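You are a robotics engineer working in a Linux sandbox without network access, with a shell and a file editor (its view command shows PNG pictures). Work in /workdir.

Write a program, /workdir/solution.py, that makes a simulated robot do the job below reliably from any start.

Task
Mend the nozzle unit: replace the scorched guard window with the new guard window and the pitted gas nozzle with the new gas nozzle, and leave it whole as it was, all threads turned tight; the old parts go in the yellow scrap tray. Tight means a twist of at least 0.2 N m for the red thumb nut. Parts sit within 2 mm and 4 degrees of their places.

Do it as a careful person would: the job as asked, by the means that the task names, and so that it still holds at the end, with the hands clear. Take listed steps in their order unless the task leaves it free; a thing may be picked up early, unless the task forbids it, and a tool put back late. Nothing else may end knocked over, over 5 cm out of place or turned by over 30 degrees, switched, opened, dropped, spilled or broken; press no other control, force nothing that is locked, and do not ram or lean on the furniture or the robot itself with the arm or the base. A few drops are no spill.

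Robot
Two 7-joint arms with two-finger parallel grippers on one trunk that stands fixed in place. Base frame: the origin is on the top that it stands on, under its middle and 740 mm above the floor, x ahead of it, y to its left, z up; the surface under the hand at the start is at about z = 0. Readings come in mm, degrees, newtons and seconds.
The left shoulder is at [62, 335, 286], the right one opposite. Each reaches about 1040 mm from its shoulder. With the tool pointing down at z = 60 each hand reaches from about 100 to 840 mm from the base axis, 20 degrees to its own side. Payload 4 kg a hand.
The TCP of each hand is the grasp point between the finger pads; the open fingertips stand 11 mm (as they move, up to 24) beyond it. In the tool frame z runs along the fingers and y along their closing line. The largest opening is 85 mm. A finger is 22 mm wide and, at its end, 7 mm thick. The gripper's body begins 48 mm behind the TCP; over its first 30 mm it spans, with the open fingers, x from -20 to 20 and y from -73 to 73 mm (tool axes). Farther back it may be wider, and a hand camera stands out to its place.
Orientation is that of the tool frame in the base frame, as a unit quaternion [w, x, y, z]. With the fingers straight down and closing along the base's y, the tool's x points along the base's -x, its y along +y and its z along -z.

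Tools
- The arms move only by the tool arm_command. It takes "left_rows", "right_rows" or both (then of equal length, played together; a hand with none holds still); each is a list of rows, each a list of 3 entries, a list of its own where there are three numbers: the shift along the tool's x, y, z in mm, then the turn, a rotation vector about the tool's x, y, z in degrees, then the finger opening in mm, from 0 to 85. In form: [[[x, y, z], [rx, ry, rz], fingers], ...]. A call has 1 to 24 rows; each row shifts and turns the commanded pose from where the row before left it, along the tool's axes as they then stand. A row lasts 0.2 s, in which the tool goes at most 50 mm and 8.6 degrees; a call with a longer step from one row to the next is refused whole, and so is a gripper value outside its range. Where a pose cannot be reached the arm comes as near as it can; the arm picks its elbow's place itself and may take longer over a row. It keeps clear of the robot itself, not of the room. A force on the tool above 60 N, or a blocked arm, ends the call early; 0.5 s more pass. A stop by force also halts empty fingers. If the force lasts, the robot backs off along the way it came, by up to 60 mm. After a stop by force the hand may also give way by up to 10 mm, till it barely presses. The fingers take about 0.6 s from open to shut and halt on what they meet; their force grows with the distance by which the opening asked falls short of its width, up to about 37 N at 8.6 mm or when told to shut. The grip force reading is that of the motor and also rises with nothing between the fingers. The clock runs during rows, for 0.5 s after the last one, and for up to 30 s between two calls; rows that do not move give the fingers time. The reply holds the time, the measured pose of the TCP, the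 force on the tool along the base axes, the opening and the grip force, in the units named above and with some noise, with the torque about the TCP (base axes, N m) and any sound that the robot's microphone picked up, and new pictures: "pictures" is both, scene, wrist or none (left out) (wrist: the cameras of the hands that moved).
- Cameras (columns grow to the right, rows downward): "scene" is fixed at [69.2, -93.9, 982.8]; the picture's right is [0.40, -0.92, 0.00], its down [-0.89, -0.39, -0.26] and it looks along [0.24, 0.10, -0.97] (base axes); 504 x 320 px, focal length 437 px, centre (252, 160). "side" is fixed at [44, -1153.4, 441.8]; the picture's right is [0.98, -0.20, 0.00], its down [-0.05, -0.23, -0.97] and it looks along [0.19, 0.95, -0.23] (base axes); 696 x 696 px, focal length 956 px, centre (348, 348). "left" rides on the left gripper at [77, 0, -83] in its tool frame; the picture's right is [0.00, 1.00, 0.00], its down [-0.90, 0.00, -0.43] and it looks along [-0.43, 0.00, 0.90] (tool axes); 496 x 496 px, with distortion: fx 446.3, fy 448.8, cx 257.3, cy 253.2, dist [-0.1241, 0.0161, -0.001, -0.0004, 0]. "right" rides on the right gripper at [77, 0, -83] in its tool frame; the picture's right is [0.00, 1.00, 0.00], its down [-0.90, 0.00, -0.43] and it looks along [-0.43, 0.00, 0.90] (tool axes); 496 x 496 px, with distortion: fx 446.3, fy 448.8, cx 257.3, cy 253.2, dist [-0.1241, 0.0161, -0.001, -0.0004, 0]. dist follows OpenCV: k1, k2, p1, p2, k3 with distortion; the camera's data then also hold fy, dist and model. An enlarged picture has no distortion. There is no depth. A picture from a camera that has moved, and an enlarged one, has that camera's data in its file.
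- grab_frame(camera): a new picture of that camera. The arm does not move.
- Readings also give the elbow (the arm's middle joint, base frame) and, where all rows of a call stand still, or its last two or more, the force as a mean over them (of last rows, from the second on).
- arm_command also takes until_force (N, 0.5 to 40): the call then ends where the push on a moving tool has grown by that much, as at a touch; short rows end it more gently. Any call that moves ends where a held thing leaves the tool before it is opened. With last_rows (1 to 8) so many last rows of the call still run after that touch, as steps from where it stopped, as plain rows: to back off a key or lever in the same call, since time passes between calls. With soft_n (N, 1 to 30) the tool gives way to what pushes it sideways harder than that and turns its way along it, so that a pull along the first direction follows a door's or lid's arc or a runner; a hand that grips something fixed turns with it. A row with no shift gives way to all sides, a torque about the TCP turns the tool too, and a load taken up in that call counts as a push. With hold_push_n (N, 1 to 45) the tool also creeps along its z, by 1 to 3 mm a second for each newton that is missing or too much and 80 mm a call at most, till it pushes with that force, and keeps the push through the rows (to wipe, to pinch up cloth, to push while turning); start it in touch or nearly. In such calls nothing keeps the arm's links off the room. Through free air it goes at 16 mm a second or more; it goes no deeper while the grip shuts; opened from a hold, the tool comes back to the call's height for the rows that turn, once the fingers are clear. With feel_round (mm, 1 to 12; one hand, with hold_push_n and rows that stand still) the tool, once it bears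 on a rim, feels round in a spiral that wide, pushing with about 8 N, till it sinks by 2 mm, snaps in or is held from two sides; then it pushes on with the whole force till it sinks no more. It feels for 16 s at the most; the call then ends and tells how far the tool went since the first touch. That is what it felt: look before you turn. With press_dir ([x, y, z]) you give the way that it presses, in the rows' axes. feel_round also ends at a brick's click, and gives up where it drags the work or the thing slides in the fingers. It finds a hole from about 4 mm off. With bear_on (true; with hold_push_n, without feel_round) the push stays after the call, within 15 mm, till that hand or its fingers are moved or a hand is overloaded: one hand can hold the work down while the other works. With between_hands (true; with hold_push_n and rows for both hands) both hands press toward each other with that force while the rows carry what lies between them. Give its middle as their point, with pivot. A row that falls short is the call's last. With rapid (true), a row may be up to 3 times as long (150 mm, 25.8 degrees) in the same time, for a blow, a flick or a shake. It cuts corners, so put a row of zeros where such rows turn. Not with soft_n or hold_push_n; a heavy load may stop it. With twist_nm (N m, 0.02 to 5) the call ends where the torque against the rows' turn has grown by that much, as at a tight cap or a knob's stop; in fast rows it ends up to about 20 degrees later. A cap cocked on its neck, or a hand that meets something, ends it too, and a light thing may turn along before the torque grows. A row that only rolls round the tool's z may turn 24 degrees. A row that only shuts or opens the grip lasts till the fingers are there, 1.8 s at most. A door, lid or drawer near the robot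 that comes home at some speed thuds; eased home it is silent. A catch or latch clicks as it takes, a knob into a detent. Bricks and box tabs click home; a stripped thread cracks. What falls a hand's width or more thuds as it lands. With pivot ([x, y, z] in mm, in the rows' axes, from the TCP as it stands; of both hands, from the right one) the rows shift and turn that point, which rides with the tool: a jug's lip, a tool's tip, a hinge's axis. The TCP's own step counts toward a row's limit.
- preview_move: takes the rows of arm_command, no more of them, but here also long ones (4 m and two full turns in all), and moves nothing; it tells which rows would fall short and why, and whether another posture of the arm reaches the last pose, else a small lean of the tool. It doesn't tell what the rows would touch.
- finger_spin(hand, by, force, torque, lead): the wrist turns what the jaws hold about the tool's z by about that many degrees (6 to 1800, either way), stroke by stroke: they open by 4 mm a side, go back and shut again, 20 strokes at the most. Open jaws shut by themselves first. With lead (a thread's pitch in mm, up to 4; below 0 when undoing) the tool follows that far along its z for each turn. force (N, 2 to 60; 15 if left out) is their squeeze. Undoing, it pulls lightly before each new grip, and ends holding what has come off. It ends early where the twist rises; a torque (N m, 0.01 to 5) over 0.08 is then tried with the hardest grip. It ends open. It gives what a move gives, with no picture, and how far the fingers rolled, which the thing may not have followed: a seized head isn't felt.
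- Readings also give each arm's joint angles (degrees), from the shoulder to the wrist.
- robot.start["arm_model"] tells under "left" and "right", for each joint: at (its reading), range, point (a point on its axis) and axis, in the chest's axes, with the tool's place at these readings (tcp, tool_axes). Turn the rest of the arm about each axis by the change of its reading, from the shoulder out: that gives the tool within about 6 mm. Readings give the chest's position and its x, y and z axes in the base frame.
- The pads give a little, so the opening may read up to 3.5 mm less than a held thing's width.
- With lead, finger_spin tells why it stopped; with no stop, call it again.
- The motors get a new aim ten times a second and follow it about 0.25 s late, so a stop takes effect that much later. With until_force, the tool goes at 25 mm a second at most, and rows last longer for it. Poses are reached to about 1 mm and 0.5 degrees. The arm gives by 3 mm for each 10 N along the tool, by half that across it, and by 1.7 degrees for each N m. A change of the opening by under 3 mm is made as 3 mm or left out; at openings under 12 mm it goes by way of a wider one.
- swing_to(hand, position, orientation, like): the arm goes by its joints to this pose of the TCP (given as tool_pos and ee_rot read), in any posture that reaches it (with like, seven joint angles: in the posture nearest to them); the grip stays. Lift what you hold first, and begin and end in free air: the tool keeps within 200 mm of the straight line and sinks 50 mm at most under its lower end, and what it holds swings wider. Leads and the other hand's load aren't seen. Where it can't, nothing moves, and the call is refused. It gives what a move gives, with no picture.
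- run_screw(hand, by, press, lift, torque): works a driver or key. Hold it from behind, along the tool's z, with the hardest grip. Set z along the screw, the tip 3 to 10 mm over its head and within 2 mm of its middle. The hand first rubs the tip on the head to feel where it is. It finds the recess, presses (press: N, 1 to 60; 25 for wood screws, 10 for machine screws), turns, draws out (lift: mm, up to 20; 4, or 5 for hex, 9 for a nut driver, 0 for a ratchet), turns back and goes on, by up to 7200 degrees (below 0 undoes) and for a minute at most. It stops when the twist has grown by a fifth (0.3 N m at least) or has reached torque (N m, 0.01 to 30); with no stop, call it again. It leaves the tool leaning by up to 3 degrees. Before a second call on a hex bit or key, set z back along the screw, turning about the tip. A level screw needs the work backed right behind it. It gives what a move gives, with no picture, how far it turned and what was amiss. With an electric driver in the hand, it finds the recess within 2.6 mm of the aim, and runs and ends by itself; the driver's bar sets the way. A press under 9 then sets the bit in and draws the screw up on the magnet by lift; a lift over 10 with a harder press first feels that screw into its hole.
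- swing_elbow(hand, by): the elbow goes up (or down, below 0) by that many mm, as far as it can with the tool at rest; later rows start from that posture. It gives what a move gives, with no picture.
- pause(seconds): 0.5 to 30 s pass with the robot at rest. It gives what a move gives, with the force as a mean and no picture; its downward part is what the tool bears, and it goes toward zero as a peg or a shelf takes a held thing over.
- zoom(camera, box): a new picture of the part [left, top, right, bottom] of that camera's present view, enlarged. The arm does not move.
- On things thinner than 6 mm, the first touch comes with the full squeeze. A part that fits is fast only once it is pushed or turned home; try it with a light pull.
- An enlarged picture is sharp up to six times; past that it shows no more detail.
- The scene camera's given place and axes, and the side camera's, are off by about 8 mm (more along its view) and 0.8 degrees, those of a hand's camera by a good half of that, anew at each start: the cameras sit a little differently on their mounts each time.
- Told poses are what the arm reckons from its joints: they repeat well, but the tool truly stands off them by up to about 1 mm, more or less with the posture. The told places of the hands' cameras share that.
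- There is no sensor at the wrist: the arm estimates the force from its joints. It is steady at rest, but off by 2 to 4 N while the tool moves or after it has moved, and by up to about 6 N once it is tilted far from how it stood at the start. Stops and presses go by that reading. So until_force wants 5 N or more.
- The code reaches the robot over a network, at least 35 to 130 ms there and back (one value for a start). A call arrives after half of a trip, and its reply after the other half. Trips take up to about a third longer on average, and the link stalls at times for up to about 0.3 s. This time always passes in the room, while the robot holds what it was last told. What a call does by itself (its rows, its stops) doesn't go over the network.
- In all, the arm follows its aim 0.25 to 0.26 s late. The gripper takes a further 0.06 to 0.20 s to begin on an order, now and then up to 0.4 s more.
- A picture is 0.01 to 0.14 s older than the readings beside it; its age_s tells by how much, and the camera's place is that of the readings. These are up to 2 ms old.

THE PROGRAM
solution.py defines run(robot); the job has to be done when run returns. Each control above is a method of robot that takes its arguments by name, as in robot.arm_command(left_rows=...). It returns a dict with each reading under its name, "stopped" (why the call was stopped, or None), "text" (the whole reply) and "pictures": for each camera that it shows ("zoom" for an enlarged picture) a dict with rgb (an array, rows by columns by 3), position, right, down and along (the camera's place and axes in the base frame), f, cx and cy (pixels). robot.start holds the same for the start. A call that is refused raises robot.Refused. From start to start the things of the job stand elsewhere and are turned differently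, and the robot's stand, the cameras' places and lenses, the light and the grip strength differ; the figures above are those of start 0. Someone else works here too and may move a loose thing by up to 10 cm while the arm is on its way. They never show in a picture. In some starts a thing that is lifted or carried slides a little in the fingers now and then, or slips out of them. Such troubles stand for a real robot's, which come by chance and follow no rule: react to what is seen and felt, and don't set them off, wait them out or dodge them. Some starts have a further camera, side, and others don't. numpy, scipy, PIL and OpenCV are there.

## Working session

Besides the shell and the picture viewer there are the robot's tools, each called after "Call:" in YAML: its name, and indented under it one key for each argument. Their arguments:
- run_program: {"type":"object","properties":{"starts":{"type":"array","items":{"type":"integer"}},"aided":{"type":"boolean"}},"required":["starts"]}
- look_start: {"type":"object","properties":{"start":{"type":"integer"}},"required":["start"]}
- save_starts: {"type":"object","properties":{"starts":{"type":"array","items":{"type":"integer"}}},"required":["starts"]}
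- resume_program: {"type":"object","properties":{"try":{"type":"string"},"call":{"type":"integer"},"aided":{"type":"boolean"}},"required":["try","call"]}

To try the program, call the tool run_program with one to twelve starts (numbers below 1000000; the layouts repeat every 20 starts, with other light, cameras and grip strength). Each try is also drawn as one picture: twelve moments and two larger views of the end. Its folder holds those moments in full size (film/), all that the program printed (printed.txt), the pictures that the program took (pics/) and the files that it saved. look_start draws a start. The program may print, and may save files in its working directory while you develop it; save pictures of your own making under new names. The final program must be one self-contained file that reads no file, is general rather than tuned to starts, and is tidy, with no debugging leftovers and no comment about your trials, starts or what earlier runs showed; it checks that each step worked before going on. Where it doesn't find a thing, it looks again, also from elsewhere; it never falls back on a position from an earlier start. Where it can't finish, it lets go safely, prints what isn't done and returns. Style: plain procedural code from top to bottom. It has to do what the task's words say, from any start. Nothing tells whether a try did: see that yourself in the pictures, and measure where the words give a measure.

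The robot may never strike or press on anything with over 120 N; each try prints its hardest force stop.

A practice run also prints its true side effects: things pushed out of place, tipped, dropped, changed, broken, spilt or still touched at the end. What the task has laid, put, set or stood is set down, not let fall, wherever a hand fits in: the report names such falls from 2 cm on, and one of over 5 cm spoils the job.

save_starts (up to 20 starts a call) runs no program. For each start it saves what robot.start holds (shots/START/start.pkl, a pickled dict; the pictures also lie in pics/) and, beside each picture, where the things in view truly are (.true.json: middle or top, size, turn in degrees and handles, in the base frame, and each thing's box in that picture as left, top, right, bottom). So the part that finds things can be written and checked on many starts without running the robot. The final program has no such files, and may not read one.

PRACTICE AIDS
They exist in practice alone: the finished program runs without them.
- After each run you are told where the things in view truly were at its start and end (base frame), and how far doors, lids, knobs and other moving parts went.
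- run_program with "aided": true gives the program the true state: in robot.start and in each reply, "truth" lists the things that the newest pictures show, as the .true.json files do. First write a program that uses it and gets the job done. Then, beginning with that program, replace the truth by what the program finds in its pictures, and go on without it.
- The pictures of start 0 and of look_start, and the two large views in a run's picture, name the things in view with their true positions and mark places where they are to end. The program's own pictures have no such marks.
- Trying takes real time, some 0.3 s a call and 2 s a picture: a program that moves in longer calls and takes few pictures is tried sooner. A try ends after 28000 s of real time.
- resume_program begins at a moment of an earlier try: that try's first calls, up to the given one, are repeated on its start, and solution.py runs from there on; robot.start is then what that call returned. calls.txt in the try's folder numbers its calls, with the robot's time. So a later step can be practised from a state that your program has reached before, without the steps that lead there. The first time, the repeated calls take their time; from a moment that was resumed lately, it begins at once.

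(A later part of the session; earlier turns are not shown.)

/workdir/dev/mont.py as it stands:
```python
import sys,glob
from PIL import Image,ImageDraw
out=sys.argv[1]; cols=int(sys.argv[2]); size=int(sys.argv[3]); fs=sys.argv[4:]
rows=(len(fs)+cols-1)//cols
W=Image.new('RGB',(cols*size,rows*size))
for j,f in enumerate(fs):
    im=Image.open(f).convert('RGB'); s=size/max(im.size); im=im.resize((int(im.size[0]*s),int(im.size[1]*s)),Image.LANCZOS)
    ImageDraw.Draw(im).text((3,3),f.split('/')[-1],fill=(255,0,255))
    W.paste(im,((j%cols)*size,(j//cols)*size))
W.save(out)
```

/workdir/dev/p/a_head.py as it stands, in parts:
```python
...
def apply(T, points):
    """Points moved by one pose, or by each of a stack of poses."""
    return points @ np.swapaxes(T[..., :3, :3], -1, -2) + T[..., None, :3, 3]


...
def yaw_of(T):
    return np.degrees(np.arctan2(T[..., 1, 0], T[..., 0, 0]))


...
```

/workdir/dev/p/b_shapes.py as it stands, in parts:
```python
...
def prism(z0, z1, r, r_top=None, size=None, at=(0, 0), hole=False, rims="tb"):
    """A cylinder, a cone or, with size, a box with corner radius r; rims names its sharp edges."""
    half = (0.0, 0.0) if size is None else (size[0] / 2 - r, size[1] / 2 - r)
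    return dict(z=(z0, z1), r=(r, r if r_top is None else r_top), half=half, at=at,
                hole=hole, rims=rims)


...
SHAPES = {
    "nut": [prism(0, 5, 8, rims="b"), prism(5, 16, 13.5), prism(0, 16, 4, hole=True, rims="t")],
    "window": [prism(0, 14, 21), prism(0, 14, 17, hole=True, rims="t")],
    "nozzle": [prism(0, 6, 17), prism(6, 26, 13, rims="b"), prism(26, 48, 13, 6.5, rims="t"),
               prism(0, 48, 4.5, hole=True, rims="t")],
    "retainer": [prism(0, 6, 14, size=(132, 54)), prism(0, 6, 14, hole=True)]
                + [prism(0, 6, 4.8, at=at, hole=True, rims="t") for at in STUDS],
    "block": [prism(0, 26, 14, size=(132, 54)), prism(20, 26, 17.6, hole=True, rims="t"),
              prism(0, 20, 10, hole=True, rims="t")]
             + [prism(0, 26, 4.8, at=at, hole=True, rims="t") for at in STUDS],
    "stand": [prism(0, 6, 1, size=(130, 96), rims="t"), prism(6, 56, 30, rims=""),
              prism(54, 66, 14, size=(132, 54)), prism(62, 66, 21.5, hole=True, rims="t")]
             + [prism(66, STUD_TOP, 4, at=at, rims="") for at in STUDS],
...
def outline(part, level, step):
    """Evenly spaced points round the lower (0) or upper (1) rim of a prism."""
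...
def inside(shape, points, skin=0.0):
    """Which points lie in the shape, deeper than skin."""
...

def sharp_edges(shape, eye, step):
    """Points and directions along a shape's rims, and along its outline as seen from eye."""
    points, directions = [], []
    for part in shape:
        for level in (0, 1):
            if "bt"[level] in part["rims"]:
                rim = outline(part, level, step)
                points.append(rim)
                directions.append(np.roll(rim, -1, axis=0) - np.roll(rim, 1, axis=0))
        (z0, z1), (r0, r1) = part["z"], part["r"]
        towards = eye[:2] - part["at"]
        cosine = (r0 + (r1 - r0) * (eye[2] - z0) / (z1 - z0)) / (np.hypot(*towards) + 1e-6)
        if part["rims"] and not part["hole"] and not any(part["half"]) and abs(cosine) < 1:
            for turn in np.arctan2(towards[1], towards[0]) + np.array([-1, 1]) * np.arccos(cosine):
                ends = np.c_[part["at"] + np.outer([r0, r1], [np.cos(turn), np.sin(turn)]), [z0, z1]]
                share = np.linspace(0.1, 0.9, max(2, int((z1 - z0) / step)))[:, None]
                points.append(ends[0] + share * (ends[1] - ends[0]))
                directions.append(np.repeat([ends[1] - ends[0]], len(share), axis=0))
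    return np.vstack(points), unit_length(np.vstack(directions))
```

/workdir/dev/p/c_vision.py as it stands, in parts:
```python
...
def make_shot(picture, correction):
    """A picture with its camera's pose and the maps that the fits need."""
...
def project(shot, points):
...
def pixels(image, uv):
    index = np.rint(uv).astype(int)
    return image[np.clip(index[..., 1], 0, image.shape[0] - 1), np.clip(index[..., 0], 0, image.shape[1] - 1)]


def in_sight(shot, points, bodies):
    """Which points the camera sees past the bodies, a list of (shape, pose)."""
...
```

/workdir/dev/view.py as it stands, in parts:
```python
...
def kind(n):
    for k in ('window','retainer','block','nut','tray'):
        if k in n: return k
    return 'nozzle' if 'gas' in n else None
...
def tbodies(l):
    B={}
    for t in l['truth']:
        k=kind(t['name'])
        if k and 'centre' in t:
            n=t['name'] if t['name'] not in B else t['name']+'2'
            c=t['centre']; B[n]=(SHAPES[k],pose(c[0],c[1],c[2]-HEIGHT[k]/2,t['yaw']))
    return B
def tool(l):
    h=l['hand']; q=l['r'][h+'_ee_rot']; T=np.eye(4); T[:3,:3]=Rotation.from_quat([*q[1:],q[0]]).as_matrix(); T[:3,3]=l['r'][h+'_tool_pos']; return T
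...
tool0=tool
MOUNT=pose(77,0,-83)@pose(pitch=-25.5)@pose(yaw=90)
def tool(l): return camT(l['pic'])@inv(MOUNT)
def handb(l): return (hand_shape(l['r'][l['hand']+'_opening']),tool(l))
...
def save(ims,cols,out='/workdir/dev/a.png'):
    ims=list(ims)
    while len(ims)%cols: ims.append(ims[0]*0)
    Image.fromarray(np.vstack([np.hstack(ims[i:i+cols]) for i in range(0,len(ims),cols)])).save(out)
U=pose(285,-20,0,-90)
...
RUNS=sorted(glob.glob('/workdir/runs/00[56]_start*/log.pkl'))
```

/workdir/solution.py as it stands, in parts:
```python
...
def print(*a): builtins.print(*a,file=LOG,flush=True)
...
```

```bash
cd /workdir && cat > dev/t2c.py <<'E'
exec(open('/workdir/dev/view.py').read())
CAL=pickle.load(open('/workdir/dev/cal.pkl','rb'))
MOUNT[:3,3]=[76.9,0,-83.4]
for f in RUNS:
    L=pickle.load(open(f,'rb'))
    D=np.array([tool(l)[:3,3]-tool0(l)[:3,3] for l in L[:4]]); print(f[14:27],'cam-tcp',D.mean(0),D.std(0),'unit seen-true',CAL[f][1][:2,3]-U[:2,3])
for f in RUNS[3:5]:
  L=pickle.load(open(f,'rb'))
  for l in L[:24]: print(l['tag'].ljust(18),tool0(l)[:3,3],round(yaw_of(tool0(l))),tool(l)[:3,3]-tool0(l)[:3,3],Rotation.from_matrix((inv(tool0(l))@tool(l))[:3,:3]).as_rotvec(degrees=True))
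E
python3 dev/t2c.py
```

```text
005_start0/lo cam-tcp [-0.27 -1.02 -0.26] [0.16 0.36 0.13] unit seen-true [-0.01 -1.09]
005_start20/l cam-tcp [0.87 0.65 0.13] [0.17 0.15 0.06] unit seen-true [1.08 0.97]
005_start40/l cam-tcp [0.18 0.81 0.11] [0.14 0.16 0.23] unit seen-true [0.08 0.88]
006_start100/ cam-tcp [-0.35  0.93  0.02] [0.25 0.16 0.31] unit seen-true [-0.19  0.38]
006_start120/ cam-tcp [ 0.42 -1.06  0.01] [0.28 0.15 0.16] unit seen-true [ 0.4  -0.96]
006_start140/ cam-tcp [ 0.22 -0.73  0.01] [0.1  0.06 0.06] unit seen-true [ 0.37 -0.91]
006_start160/ cam-tcp [ 0.87 -0.34 -0.11] [0.13 0.11 0.3 ] unit seen-true [0.91 0.29]
006_start180/ cam-tcp [-0.43  0.51 -0.12] [0.17 0.06 0.15] unit seen-true [-0.98  0.55]
006_start200/ cam-tcp [-0.71 -0.23 -0.05] [0.08 0.08 0.18] unit seen-true [-0.97  0.51]
006_start220/ cam-tcp [ 1.14 -0.03  0.04] [0.06 0.05 0.08] unit seen-true [1.2  0.21]
006_start240/ cam-tcp [-0.49 -0.64 -0.22] [0.1  0.29 0.08] unit seen-true [-0.79 -0.72]
006_start260/ cam-tcp [-0.36 -0.66  0.05] [0.12 0.12 0.21] unit seen-true [-0.59 -0.36]
006_start280/ cam-tcp [-0.45 -0.87 -0.04] [0.1  0.27 0.21] unit seen-true [-0.83 -0.65]
006_start60/l cam-tcp [-0.89 -0.22 -0.06] [0.26 0.14 0.13] unit seen-true [-0.66 -0.11]
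006_start80/l cam-tcp [-0.19 -0.73 -0.11] [0.27 0.07 0.05] unit seen-true [-0.11 -0.79]
calib              [304.6 -21.  219.2] 180 [-0.02  1.2   0.49] [-0.2  -0.03 -0.15]
calib              [285.4 -40.3 219.8] 90 [-0.67  0.78 -0.37] [-0.12  0.05  0.09]
calib              [264.9 -20.7 219.4] 0 [-0.2   0.82 -0.07] [ 0.05  0.09 -0.13]
calib              [285.1   0.6 219.3] -90 [-0.48  0.93  0.03] [-0.07 -0.02 -0.16]
nut held           [285.3 -72.2 171.3] -165 [-0.42  1.04  0.24] [-0.03 -0.01 -0.01]
down nut           [ 169.6 -100.2  117.4] 180 [-0.23  1.29 -0.33] [-0.02  0.02 -0.04]
nut held           [284.8  31.9 172.4] -160 [-0.64  1.29 -0.31] [-0.02 -0.08 -0.04]
down nut           [170.1 -40.6 117. ] 180 [-0.34  1.3   0.04] [ 0.04  0.05 -0.03]
above retainer     [285.  -20.1 183.6] 90 [-0.2   1.16 -0.07] [-0.05  0.06 -0.08]
held retainer      [285.2 -20.1 175.4] 90 [-0.36  1.03 -0.33] [-0.1  0.1  0. ]
down retainer      [175.1  99.8 111.9] 90 [-0.33  1.19 -0.09] [-0.05  0.16 -0.  ]
above pitted       [284.9 -20.  189.8] 90 [-0.11  1.05  0.36] [ 0.01  0.03 -0.09]
held pitted        [284.1 -20.7 165.7] 90 [-0.14  1.33 -0.33] [-0.01  0.02 -0.05]
down pitted        [ 289.9 -250.2  127.6] 162 [-0.32  1.17 -0.21] [-0.03  0.1  -0.08]
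above block        [284.3 -19.7 161.7] 90 [0.22 1.01 0.08] [-0.09  0.03 -0.05]
held block         [285.3 -19.9 150.8] 90 [-0.48  0.91 -0.01] [ 0.04  0.18 -0.01]
down block         [380.9 174.3 117. ] 90 [-0.28  1.1  -0.2 ] [-0.13  0.   -0.07]
above scorched     [284.8 -19.5 159.8] 90 [-0.39  0.8  -0.11] [-0.1   0.02 -0.03]
held scorched      [284.6 -20.1 135. ] 90 [-0.19  0.95 -0.05] [ 0.04  0.04 -0.  ]
down scorched      [ 295.  -205.4  122. ] 162 [-0.23  1.32 -0.33] [ 0.02  0.02 -0.07]
above new guard    [378.3  48.2  98.4] 90 [-0.14  0.93 -0.04] [-0.08  0.04 -0.05]
held new guard     [285.5 -20.6 189.1] 90 [-0.13  1.   -0.1 ] [0.08 0.08 0.01]
hover new guard    [284.8 -18.6  99.3] 90 [-0.12  0.81  0.09] [ 0.02  0.09 -0.01]
seated new guard   [284.6 -19.4 170.6] 90 [-0.17  1.11 -0.2 ] [-0.1  -0.01  0.01]
calib              [303.8 -19.7 219.4] 180 [ 0.62 -1.01 -0.18] [-0.04  0.1  -0.14]
calib              [284.7 -39.8 219.4] 90 [ 0.7  -1.11 -0.11] [0.13 0.03 0.1 ]
calib              [264.4 -19.7 220.1] 0 [ 0.39 -1.27  0.18] [ 0.01 -0.05 -0.1 ]
calib              [285.1  -0.4 219.8] -90 [-0.02 -0.87  0.15] [-0.15  0.03  0.  ]
nut held           [284.9 -71.7 172.2] -165 [ 0.16 -0.82 -0.55] [-0.01  0.01 -0.09]
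down nut           [ 170.2 -100.3  117. ] -180 [ 0.51 -0.81 -0.18] [ 0.12  0.17 -0.01]
nut held           [285.   31.9 171.8] -160 [ 0.13 -1.08 -0.05] [-0.09  0.09 -0.16]
down nut           [169.8 -39.7 117.1] 180 [ 0.39 -0.92 -0.4 ] [ 0.03  0.08 -0.04]
above retainer     [285.4 -20.  183.2] 90 [ 0.25 -0.94  0.44] [ 0.04  0.05 -0.11]
held retainer      [285.  -20.  175.7] 90 [ 0.48 -0.83  0.13] [ 0.11  0.14 -0.05]
down retainer      [175.2  99.7 112. ] 90 [ 0.39 -0.93 -0.07] [ 0.14 -0.03  0.03]
above pitted       [284.8 -19.8 190. ] 90 [ 0.37 -1.09 -0.01] [ 0.1   0.01 -0.08]
held pitted        [284.4 -19.9 166.1] 90 [ 0.47 -1.21 -0.39] [ 0.11 -0.01 -0.  ]
down pitted        [ 290.9 -250.1  128. ] 162 [ 0.23 -0.95 -0.35] [ 0.09  0.06 -0.12]
above block        [285.1 -20.  161.5] 90 [ 0.29 -0.84  0.32] [ 0.12 -0.   -0.14]
held block         [284.8 -20.7 149.7] 90 [ 0.14 -0.72 -0.09] [ 0.08  0.08 -0.12]
down block         [379.9 174.9 116.6] 90 [ 0.34 -0.37 -0.14] [-0.    0.12 -0.1 ]
above scorched     [284.9 -19.4 160.1] 90 [-0.1  -1.22 -0.29] [0.06 0.08 0.02]
held scorched      [284.7 -19.9 135.5] 90 [ 0.62 -0.89 -0.11] [0.15 0.01 0.01]
down scorched      [ 295.7 -204.6  123. ] 162 [-0.08 -1.3  -0.62] [-0.05  0.17  0.04]
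above new guard    [377.1  48.   98.4] 90 [ 0.54 -1.19  0.26] [ 0.05  0.05 -0.11]
held new guard     [285.4 -20.6 189.5] 90 [ 0.65 -0.87  0.36] [ 0.14 -0.04 -0.03]
hover new guard    [284.9 -22.3  99.1] 90 [ 0.45 -0.61  0.1 ] [ 0.1   0.1  -0.05]
seated new guard   [285.3 -19.7 170.9] 90 [ 0.46 -1.14 -0.18] [ 0.17 -0.08  0.04]
```

```bash
cd /workdir && python3 dev/mont.py dev/a.png 4 440 shots/{3,2,10,13,14,9,16,7}/pics/*side.png && python3 dev/mont.py dev/b.png 3 504 shots/{3,10,11,12,13,14,16,17,19}/pics/*scene.png && python3 -c "
from PIL import Image
a=Image.open('dev/a.png'); b=Image.open('dev/b.png')
W=Image.new('RGB',(1760,880+960)); W.paste(a,(0,0))
for r in range(3): W.paste(b.crop((0,r*504,1512,r*504+320)),(0,880+r*320))
W.save('dev/a.png')"
```

```text
(no output)
```

View /workdir/dev/a.png

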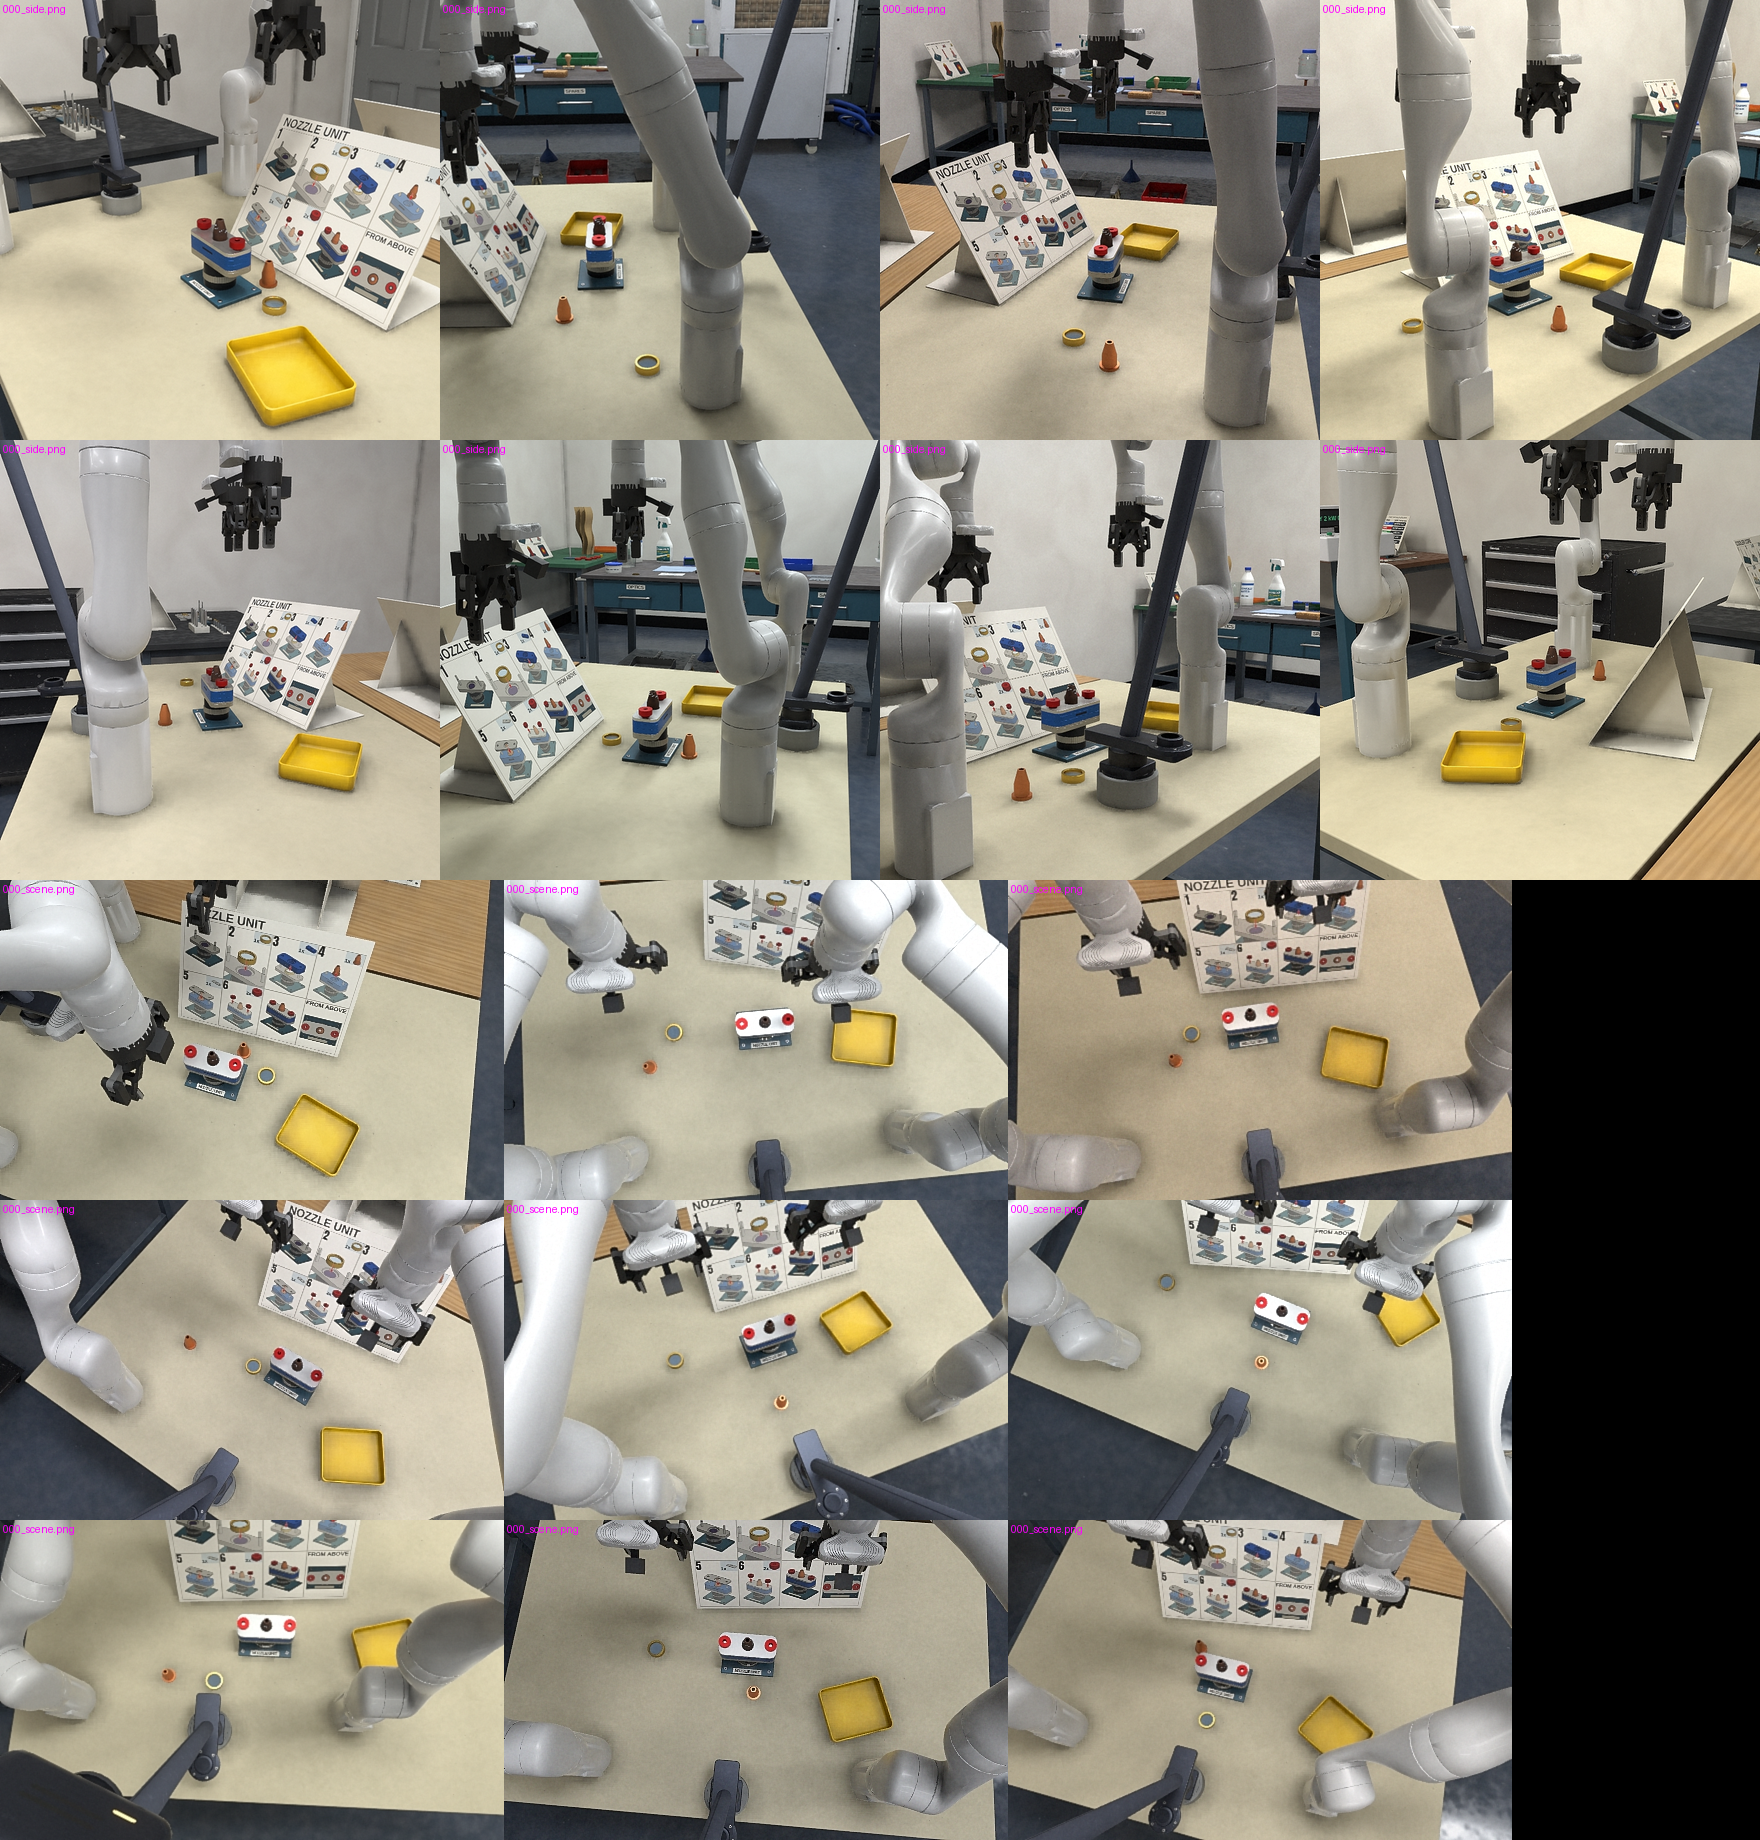

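```bash
cd /workdir && python3 - <<'E'
s=open('dev/p/b_shapes.py').read()
s=s.replace('prism(0, 16, 4, hole','prism(0, 16, 4.3, hole').replace('prism(0, 48, 4.5, hole','prism(0, 48, 4.3, hole').replace('17.6, hole','17.9, hole').replace('prism(0, 20, 10, hole','prism(0, 20, 10.8, hole').replace('prism(0, 6, 1, size=(130, 96)','prism(0, 6, 0.5, size=(130, 96)').replace('21.5, hole','21.8, hole')
s=s.replace('''hole=True, rims="t")],
}''','''hole=True, rims="t")],
    "leaflet": [prism(0, 2, 0.5, size=(420, 297), rims="t")],
}''')
s=s.replace('''def sharp_edges(''','''def filling(shape, step):
    """Points on a grid through the shape."""
    rims = np.vstack([outline(part, level, 10) for part in shape for level in (0, 1)])
    axes = [np.linspace(low, high, 2 * max(1, int(round((high - low) / step))) + 1)[1::2]
            for low, high in zip(rims.min(axis=0), rims.max(axis=0))]
    grid = np.stack(np.meshgrid(*axes), axis=-1).reshape(-1, 3)
    return grid[inside(shape, grid)]


def sharp_edges(''')
open('dev/p/b_shapes.py','w').write(s)
E
cat > dev/t4.py <<'E'
exec(open('/workdir/dev/view.py').read())
import collections,json
CAL=pickle.load(open('/workdir/dev/cal.pkl','rb'))
def chroma(s):
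    g=np.log(s['rgb']+12); return np.dstack([g[...,0]-g[...,1],g[...,2]-g[...,1],g.mean(2)])
def table(c):
    v=c[::4,::4].reshape(-1,3); m=v[(abs(v[:,0]-.05)<.15)&(v[:,1]<-.08)&(v[:,1]>-.4)&(v[:,2]>4.4)]
    return np.median(m,0)
ACC=collections.defaultdict(list)
for f in RUNS[3:]:
    L=pickle.load(open(f,'rb')); X,U2=CAL[f]; TT=[]
    for l in L:
        s=make_shot(l['pic'],X); c=chroma(s); t=table(c); TT.append(t); B=tbodies(l); hb=handb(l); B['stand']=(SHAPES['stand'],U)
        for n,(sh,T) in B.items():
            if T[2,3]>5: continue
            P=apply(U2@inv(U)@T,filling(sh,4 if kind(n) in('nut','window','nozzle') else 6)); P=P[::1+len(P)//200]
            v=in_sight(s,P,[b for m,b in B.items() if m!=n]+[hb])
            if v.any(): ACC[n.rstrip('2')].append(pixels(c,project(s,P[v]))-t)
        G=np.stack(np.meshgrid(np.arange(100,400,10.),np.arange(-300,300,10.),[0.5]),-1).reshape(-1,3); v=in_sight(s,G,list(B.values())+[hb]); ACC['table'].append(pixels(c,project(s,G[v]))-t)
    TT=np.array(TT); print(f[14:27],TT.mean(0),TT.std(0)*10,np.abs(TT-TT.mean(0)).max(0))
for n,a in ACC.items():
    a=np.vstack(a); print(n.ljust(22),len(a),*[np.percentile(a[:,k],[3,15,50,85,97]) for k in range(3)])
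for i in range(20):
    st=pickle.load(open(f'/workdir/shots/{i}/start.pkl','rb')); print(table(chroma(make_shot(st['pictures']['scene'],np.eye(4)))),end=' ')
# scatter plot
im=np.full((900,900,3),255,np.uint8)
cols={'red thumb nut':(255,0,0),'new guard window':(200,170,0),'new gas nozzle':(255,120,0),'cross jet block':(0,0,255),'nozzle retainer':(0,200,200),'yellow scrap tray':(0,160,0),'table':(120,120,120),'pitted gas nozzle':(0,0,0),'scorched guard window':(200,0,200),'stand':(100,150,255)}
for n,a in ACC.items():
    a=np.vstack(a); a=a[np.random.permutation(len(a))[:2500]]
    for u,v,_ in a: im[int(np.clip(450-v*220,0,899)),int(np.clip(450+u*220,0,899))]=cols[n]
for k in np.arange(-2,2,.5):
    im[int(450-k*220),::4]=0; im[::4,int(450+k*220)]=0
save([im],1)
E
python3 dev/t4.py
```

```text
006_start100/ [ 0.05 -0.16  5.08] [0.01 0.05 0.84] [0.   0.01 0.19]
006_start120/ [ 0.09 -0.19  5.12] [0.01 0.03 0.79] [0.   0.01 0.22]
006_start140/ [ 0.02 -0.11  5.11] [0.01 0.04 0.94] [0.   0.01 0.19]
006_start160/ [ 0.01 -0.12  5.09] [0.01 0.04 0.83] [0.   0.01 0.19]
006_start180/ [ 0.03 -0.15  5.13] [0.01 0.03 0.78] [0.   0.01 0.18]
006_start200/ [-0.01 -0.09  5.14] [0.01 0.04 0.92] [0.   0.01 0.2 ]
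006_start220/ [ 0.06 -0.16  5.11] [0.01 0.04 0.78] [0.   0.01 0.18]
006_start240/ [ 0.02 -0.13  5.15] [0.01 0.04 0.78] [0.   0.01 0.18]
006_start260/ [-0.   -0.12  5.18] [0.01 0.02 0.78] [0.   0.01 0.15]
006_start280/ [ 0.06 -0.17  5.13] [0.01 0.03 0.76] [0.   0.01 0.17]
006_start60/l [ 0.04 -0.13  5.3 ] [0.01 0.03 0.81] [0.   0.01 0.17]
006_start80/l [ 0.09 -0.18  5.31] [0.02 0.03 0.89] [0.01 0.01 0.16]
new guard window       19317 [-0.08  0.    0.1   0.15  0.17] [-0.63 -0.54 -0.44 -0.17  0.11] [-0.81 -0.61 -0.31  0.11  0.29]
yellow scrap tray      31304 [-0.02  0.12  0.15  0.23  0.27] [-1.9  -1.43 -0.72 -0.48  0.07] [-1.48 -1.12 -0.52 -0.14 -0.04]
stand                  21318 [-0.37 -0.19 -0.04 -0.    0.1 ] [-0.05  0.07  0.12  0.25  0.5 ] [-1.64 -1.13 -0.52  0.05  0.35]
table                  221883 [-0.03 -0.01 -0.    0.01  0.03] [-0.03 -0.01  0.    0.01  0.08] [-1.5  -0.37 -0.03  0.1   0.18]
new gas nozzle         6453 [0.27 0.4  0.46 0.51 0.6 ] [-0.45 -0.42 -0.38 -0.27 -0.17] [-0.99 -0.8  -0.68 -0.49 -0.06]
red thumb nut          60550 [0.87 1.2  1.32 1.4  1.51] [-0.02  0.03  0.16  0.18  0.2 ] [-1.91 -1.38 -0.79 -0.68 -0.55]
nozzle retainer        17114 [-0.06 -0.05 -0.04 -0.04 -0.03] [0.11 0.12 0.13 0.14 0.15] [-0.22  0.02  0.11  0.36  0.52]
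pitted gas nozzle      13464 [-0.01  0.19  0.34  0.38  0.41] [-0.84 -0.67 -0.48 -0.09  0.09] [-1.86 -1.6  -1.46 -1.08 -0.47]
cross jet block        6038 [-0.74 -0.71 -0.69 -0.64 -0.3 ] [0.48 0.63 0.72 0.74 0.85] [-1.4  -1.03 -0.6  -0.02  0.07]
scorched guard window  11429 [0.07 0.13 0.22 0.35 0.4 ] [-1.42 -1.2  -0.36 -0.09  0.02] [-1.82 -1.46 -0.97 -0.58 -0.4 ]
[ 0.01 -0.11  5.12] [ 0.05 -0.16  5.1 ] [ 0.02 -0.13  5.21] [ 0.03 -0.14  5.21] [ 0.05 -0.15  5.27] [ 0.04 -0.15  5.31] [ 0.01 -0.13  5.19] [ 0.07 -0.15  5.15] [ 0.01 -0.12  5.05] [ 0.04 -0.15  5.08] [ 0.02 -0.12  5.24] [ 0.08 -0.17  5.13] [ 0.04 -0.11  5.26] [ 0.03 -0.13  5.27] [ 0.02 -0.13  5.18] [-0.   -0.12  5.09] [ 0.04 -0.16  5.21] [ 0.03 -0.12  5.07] [ 0.06 -0.16  5.25] [ 0.05 -0.14  5.13] 
```

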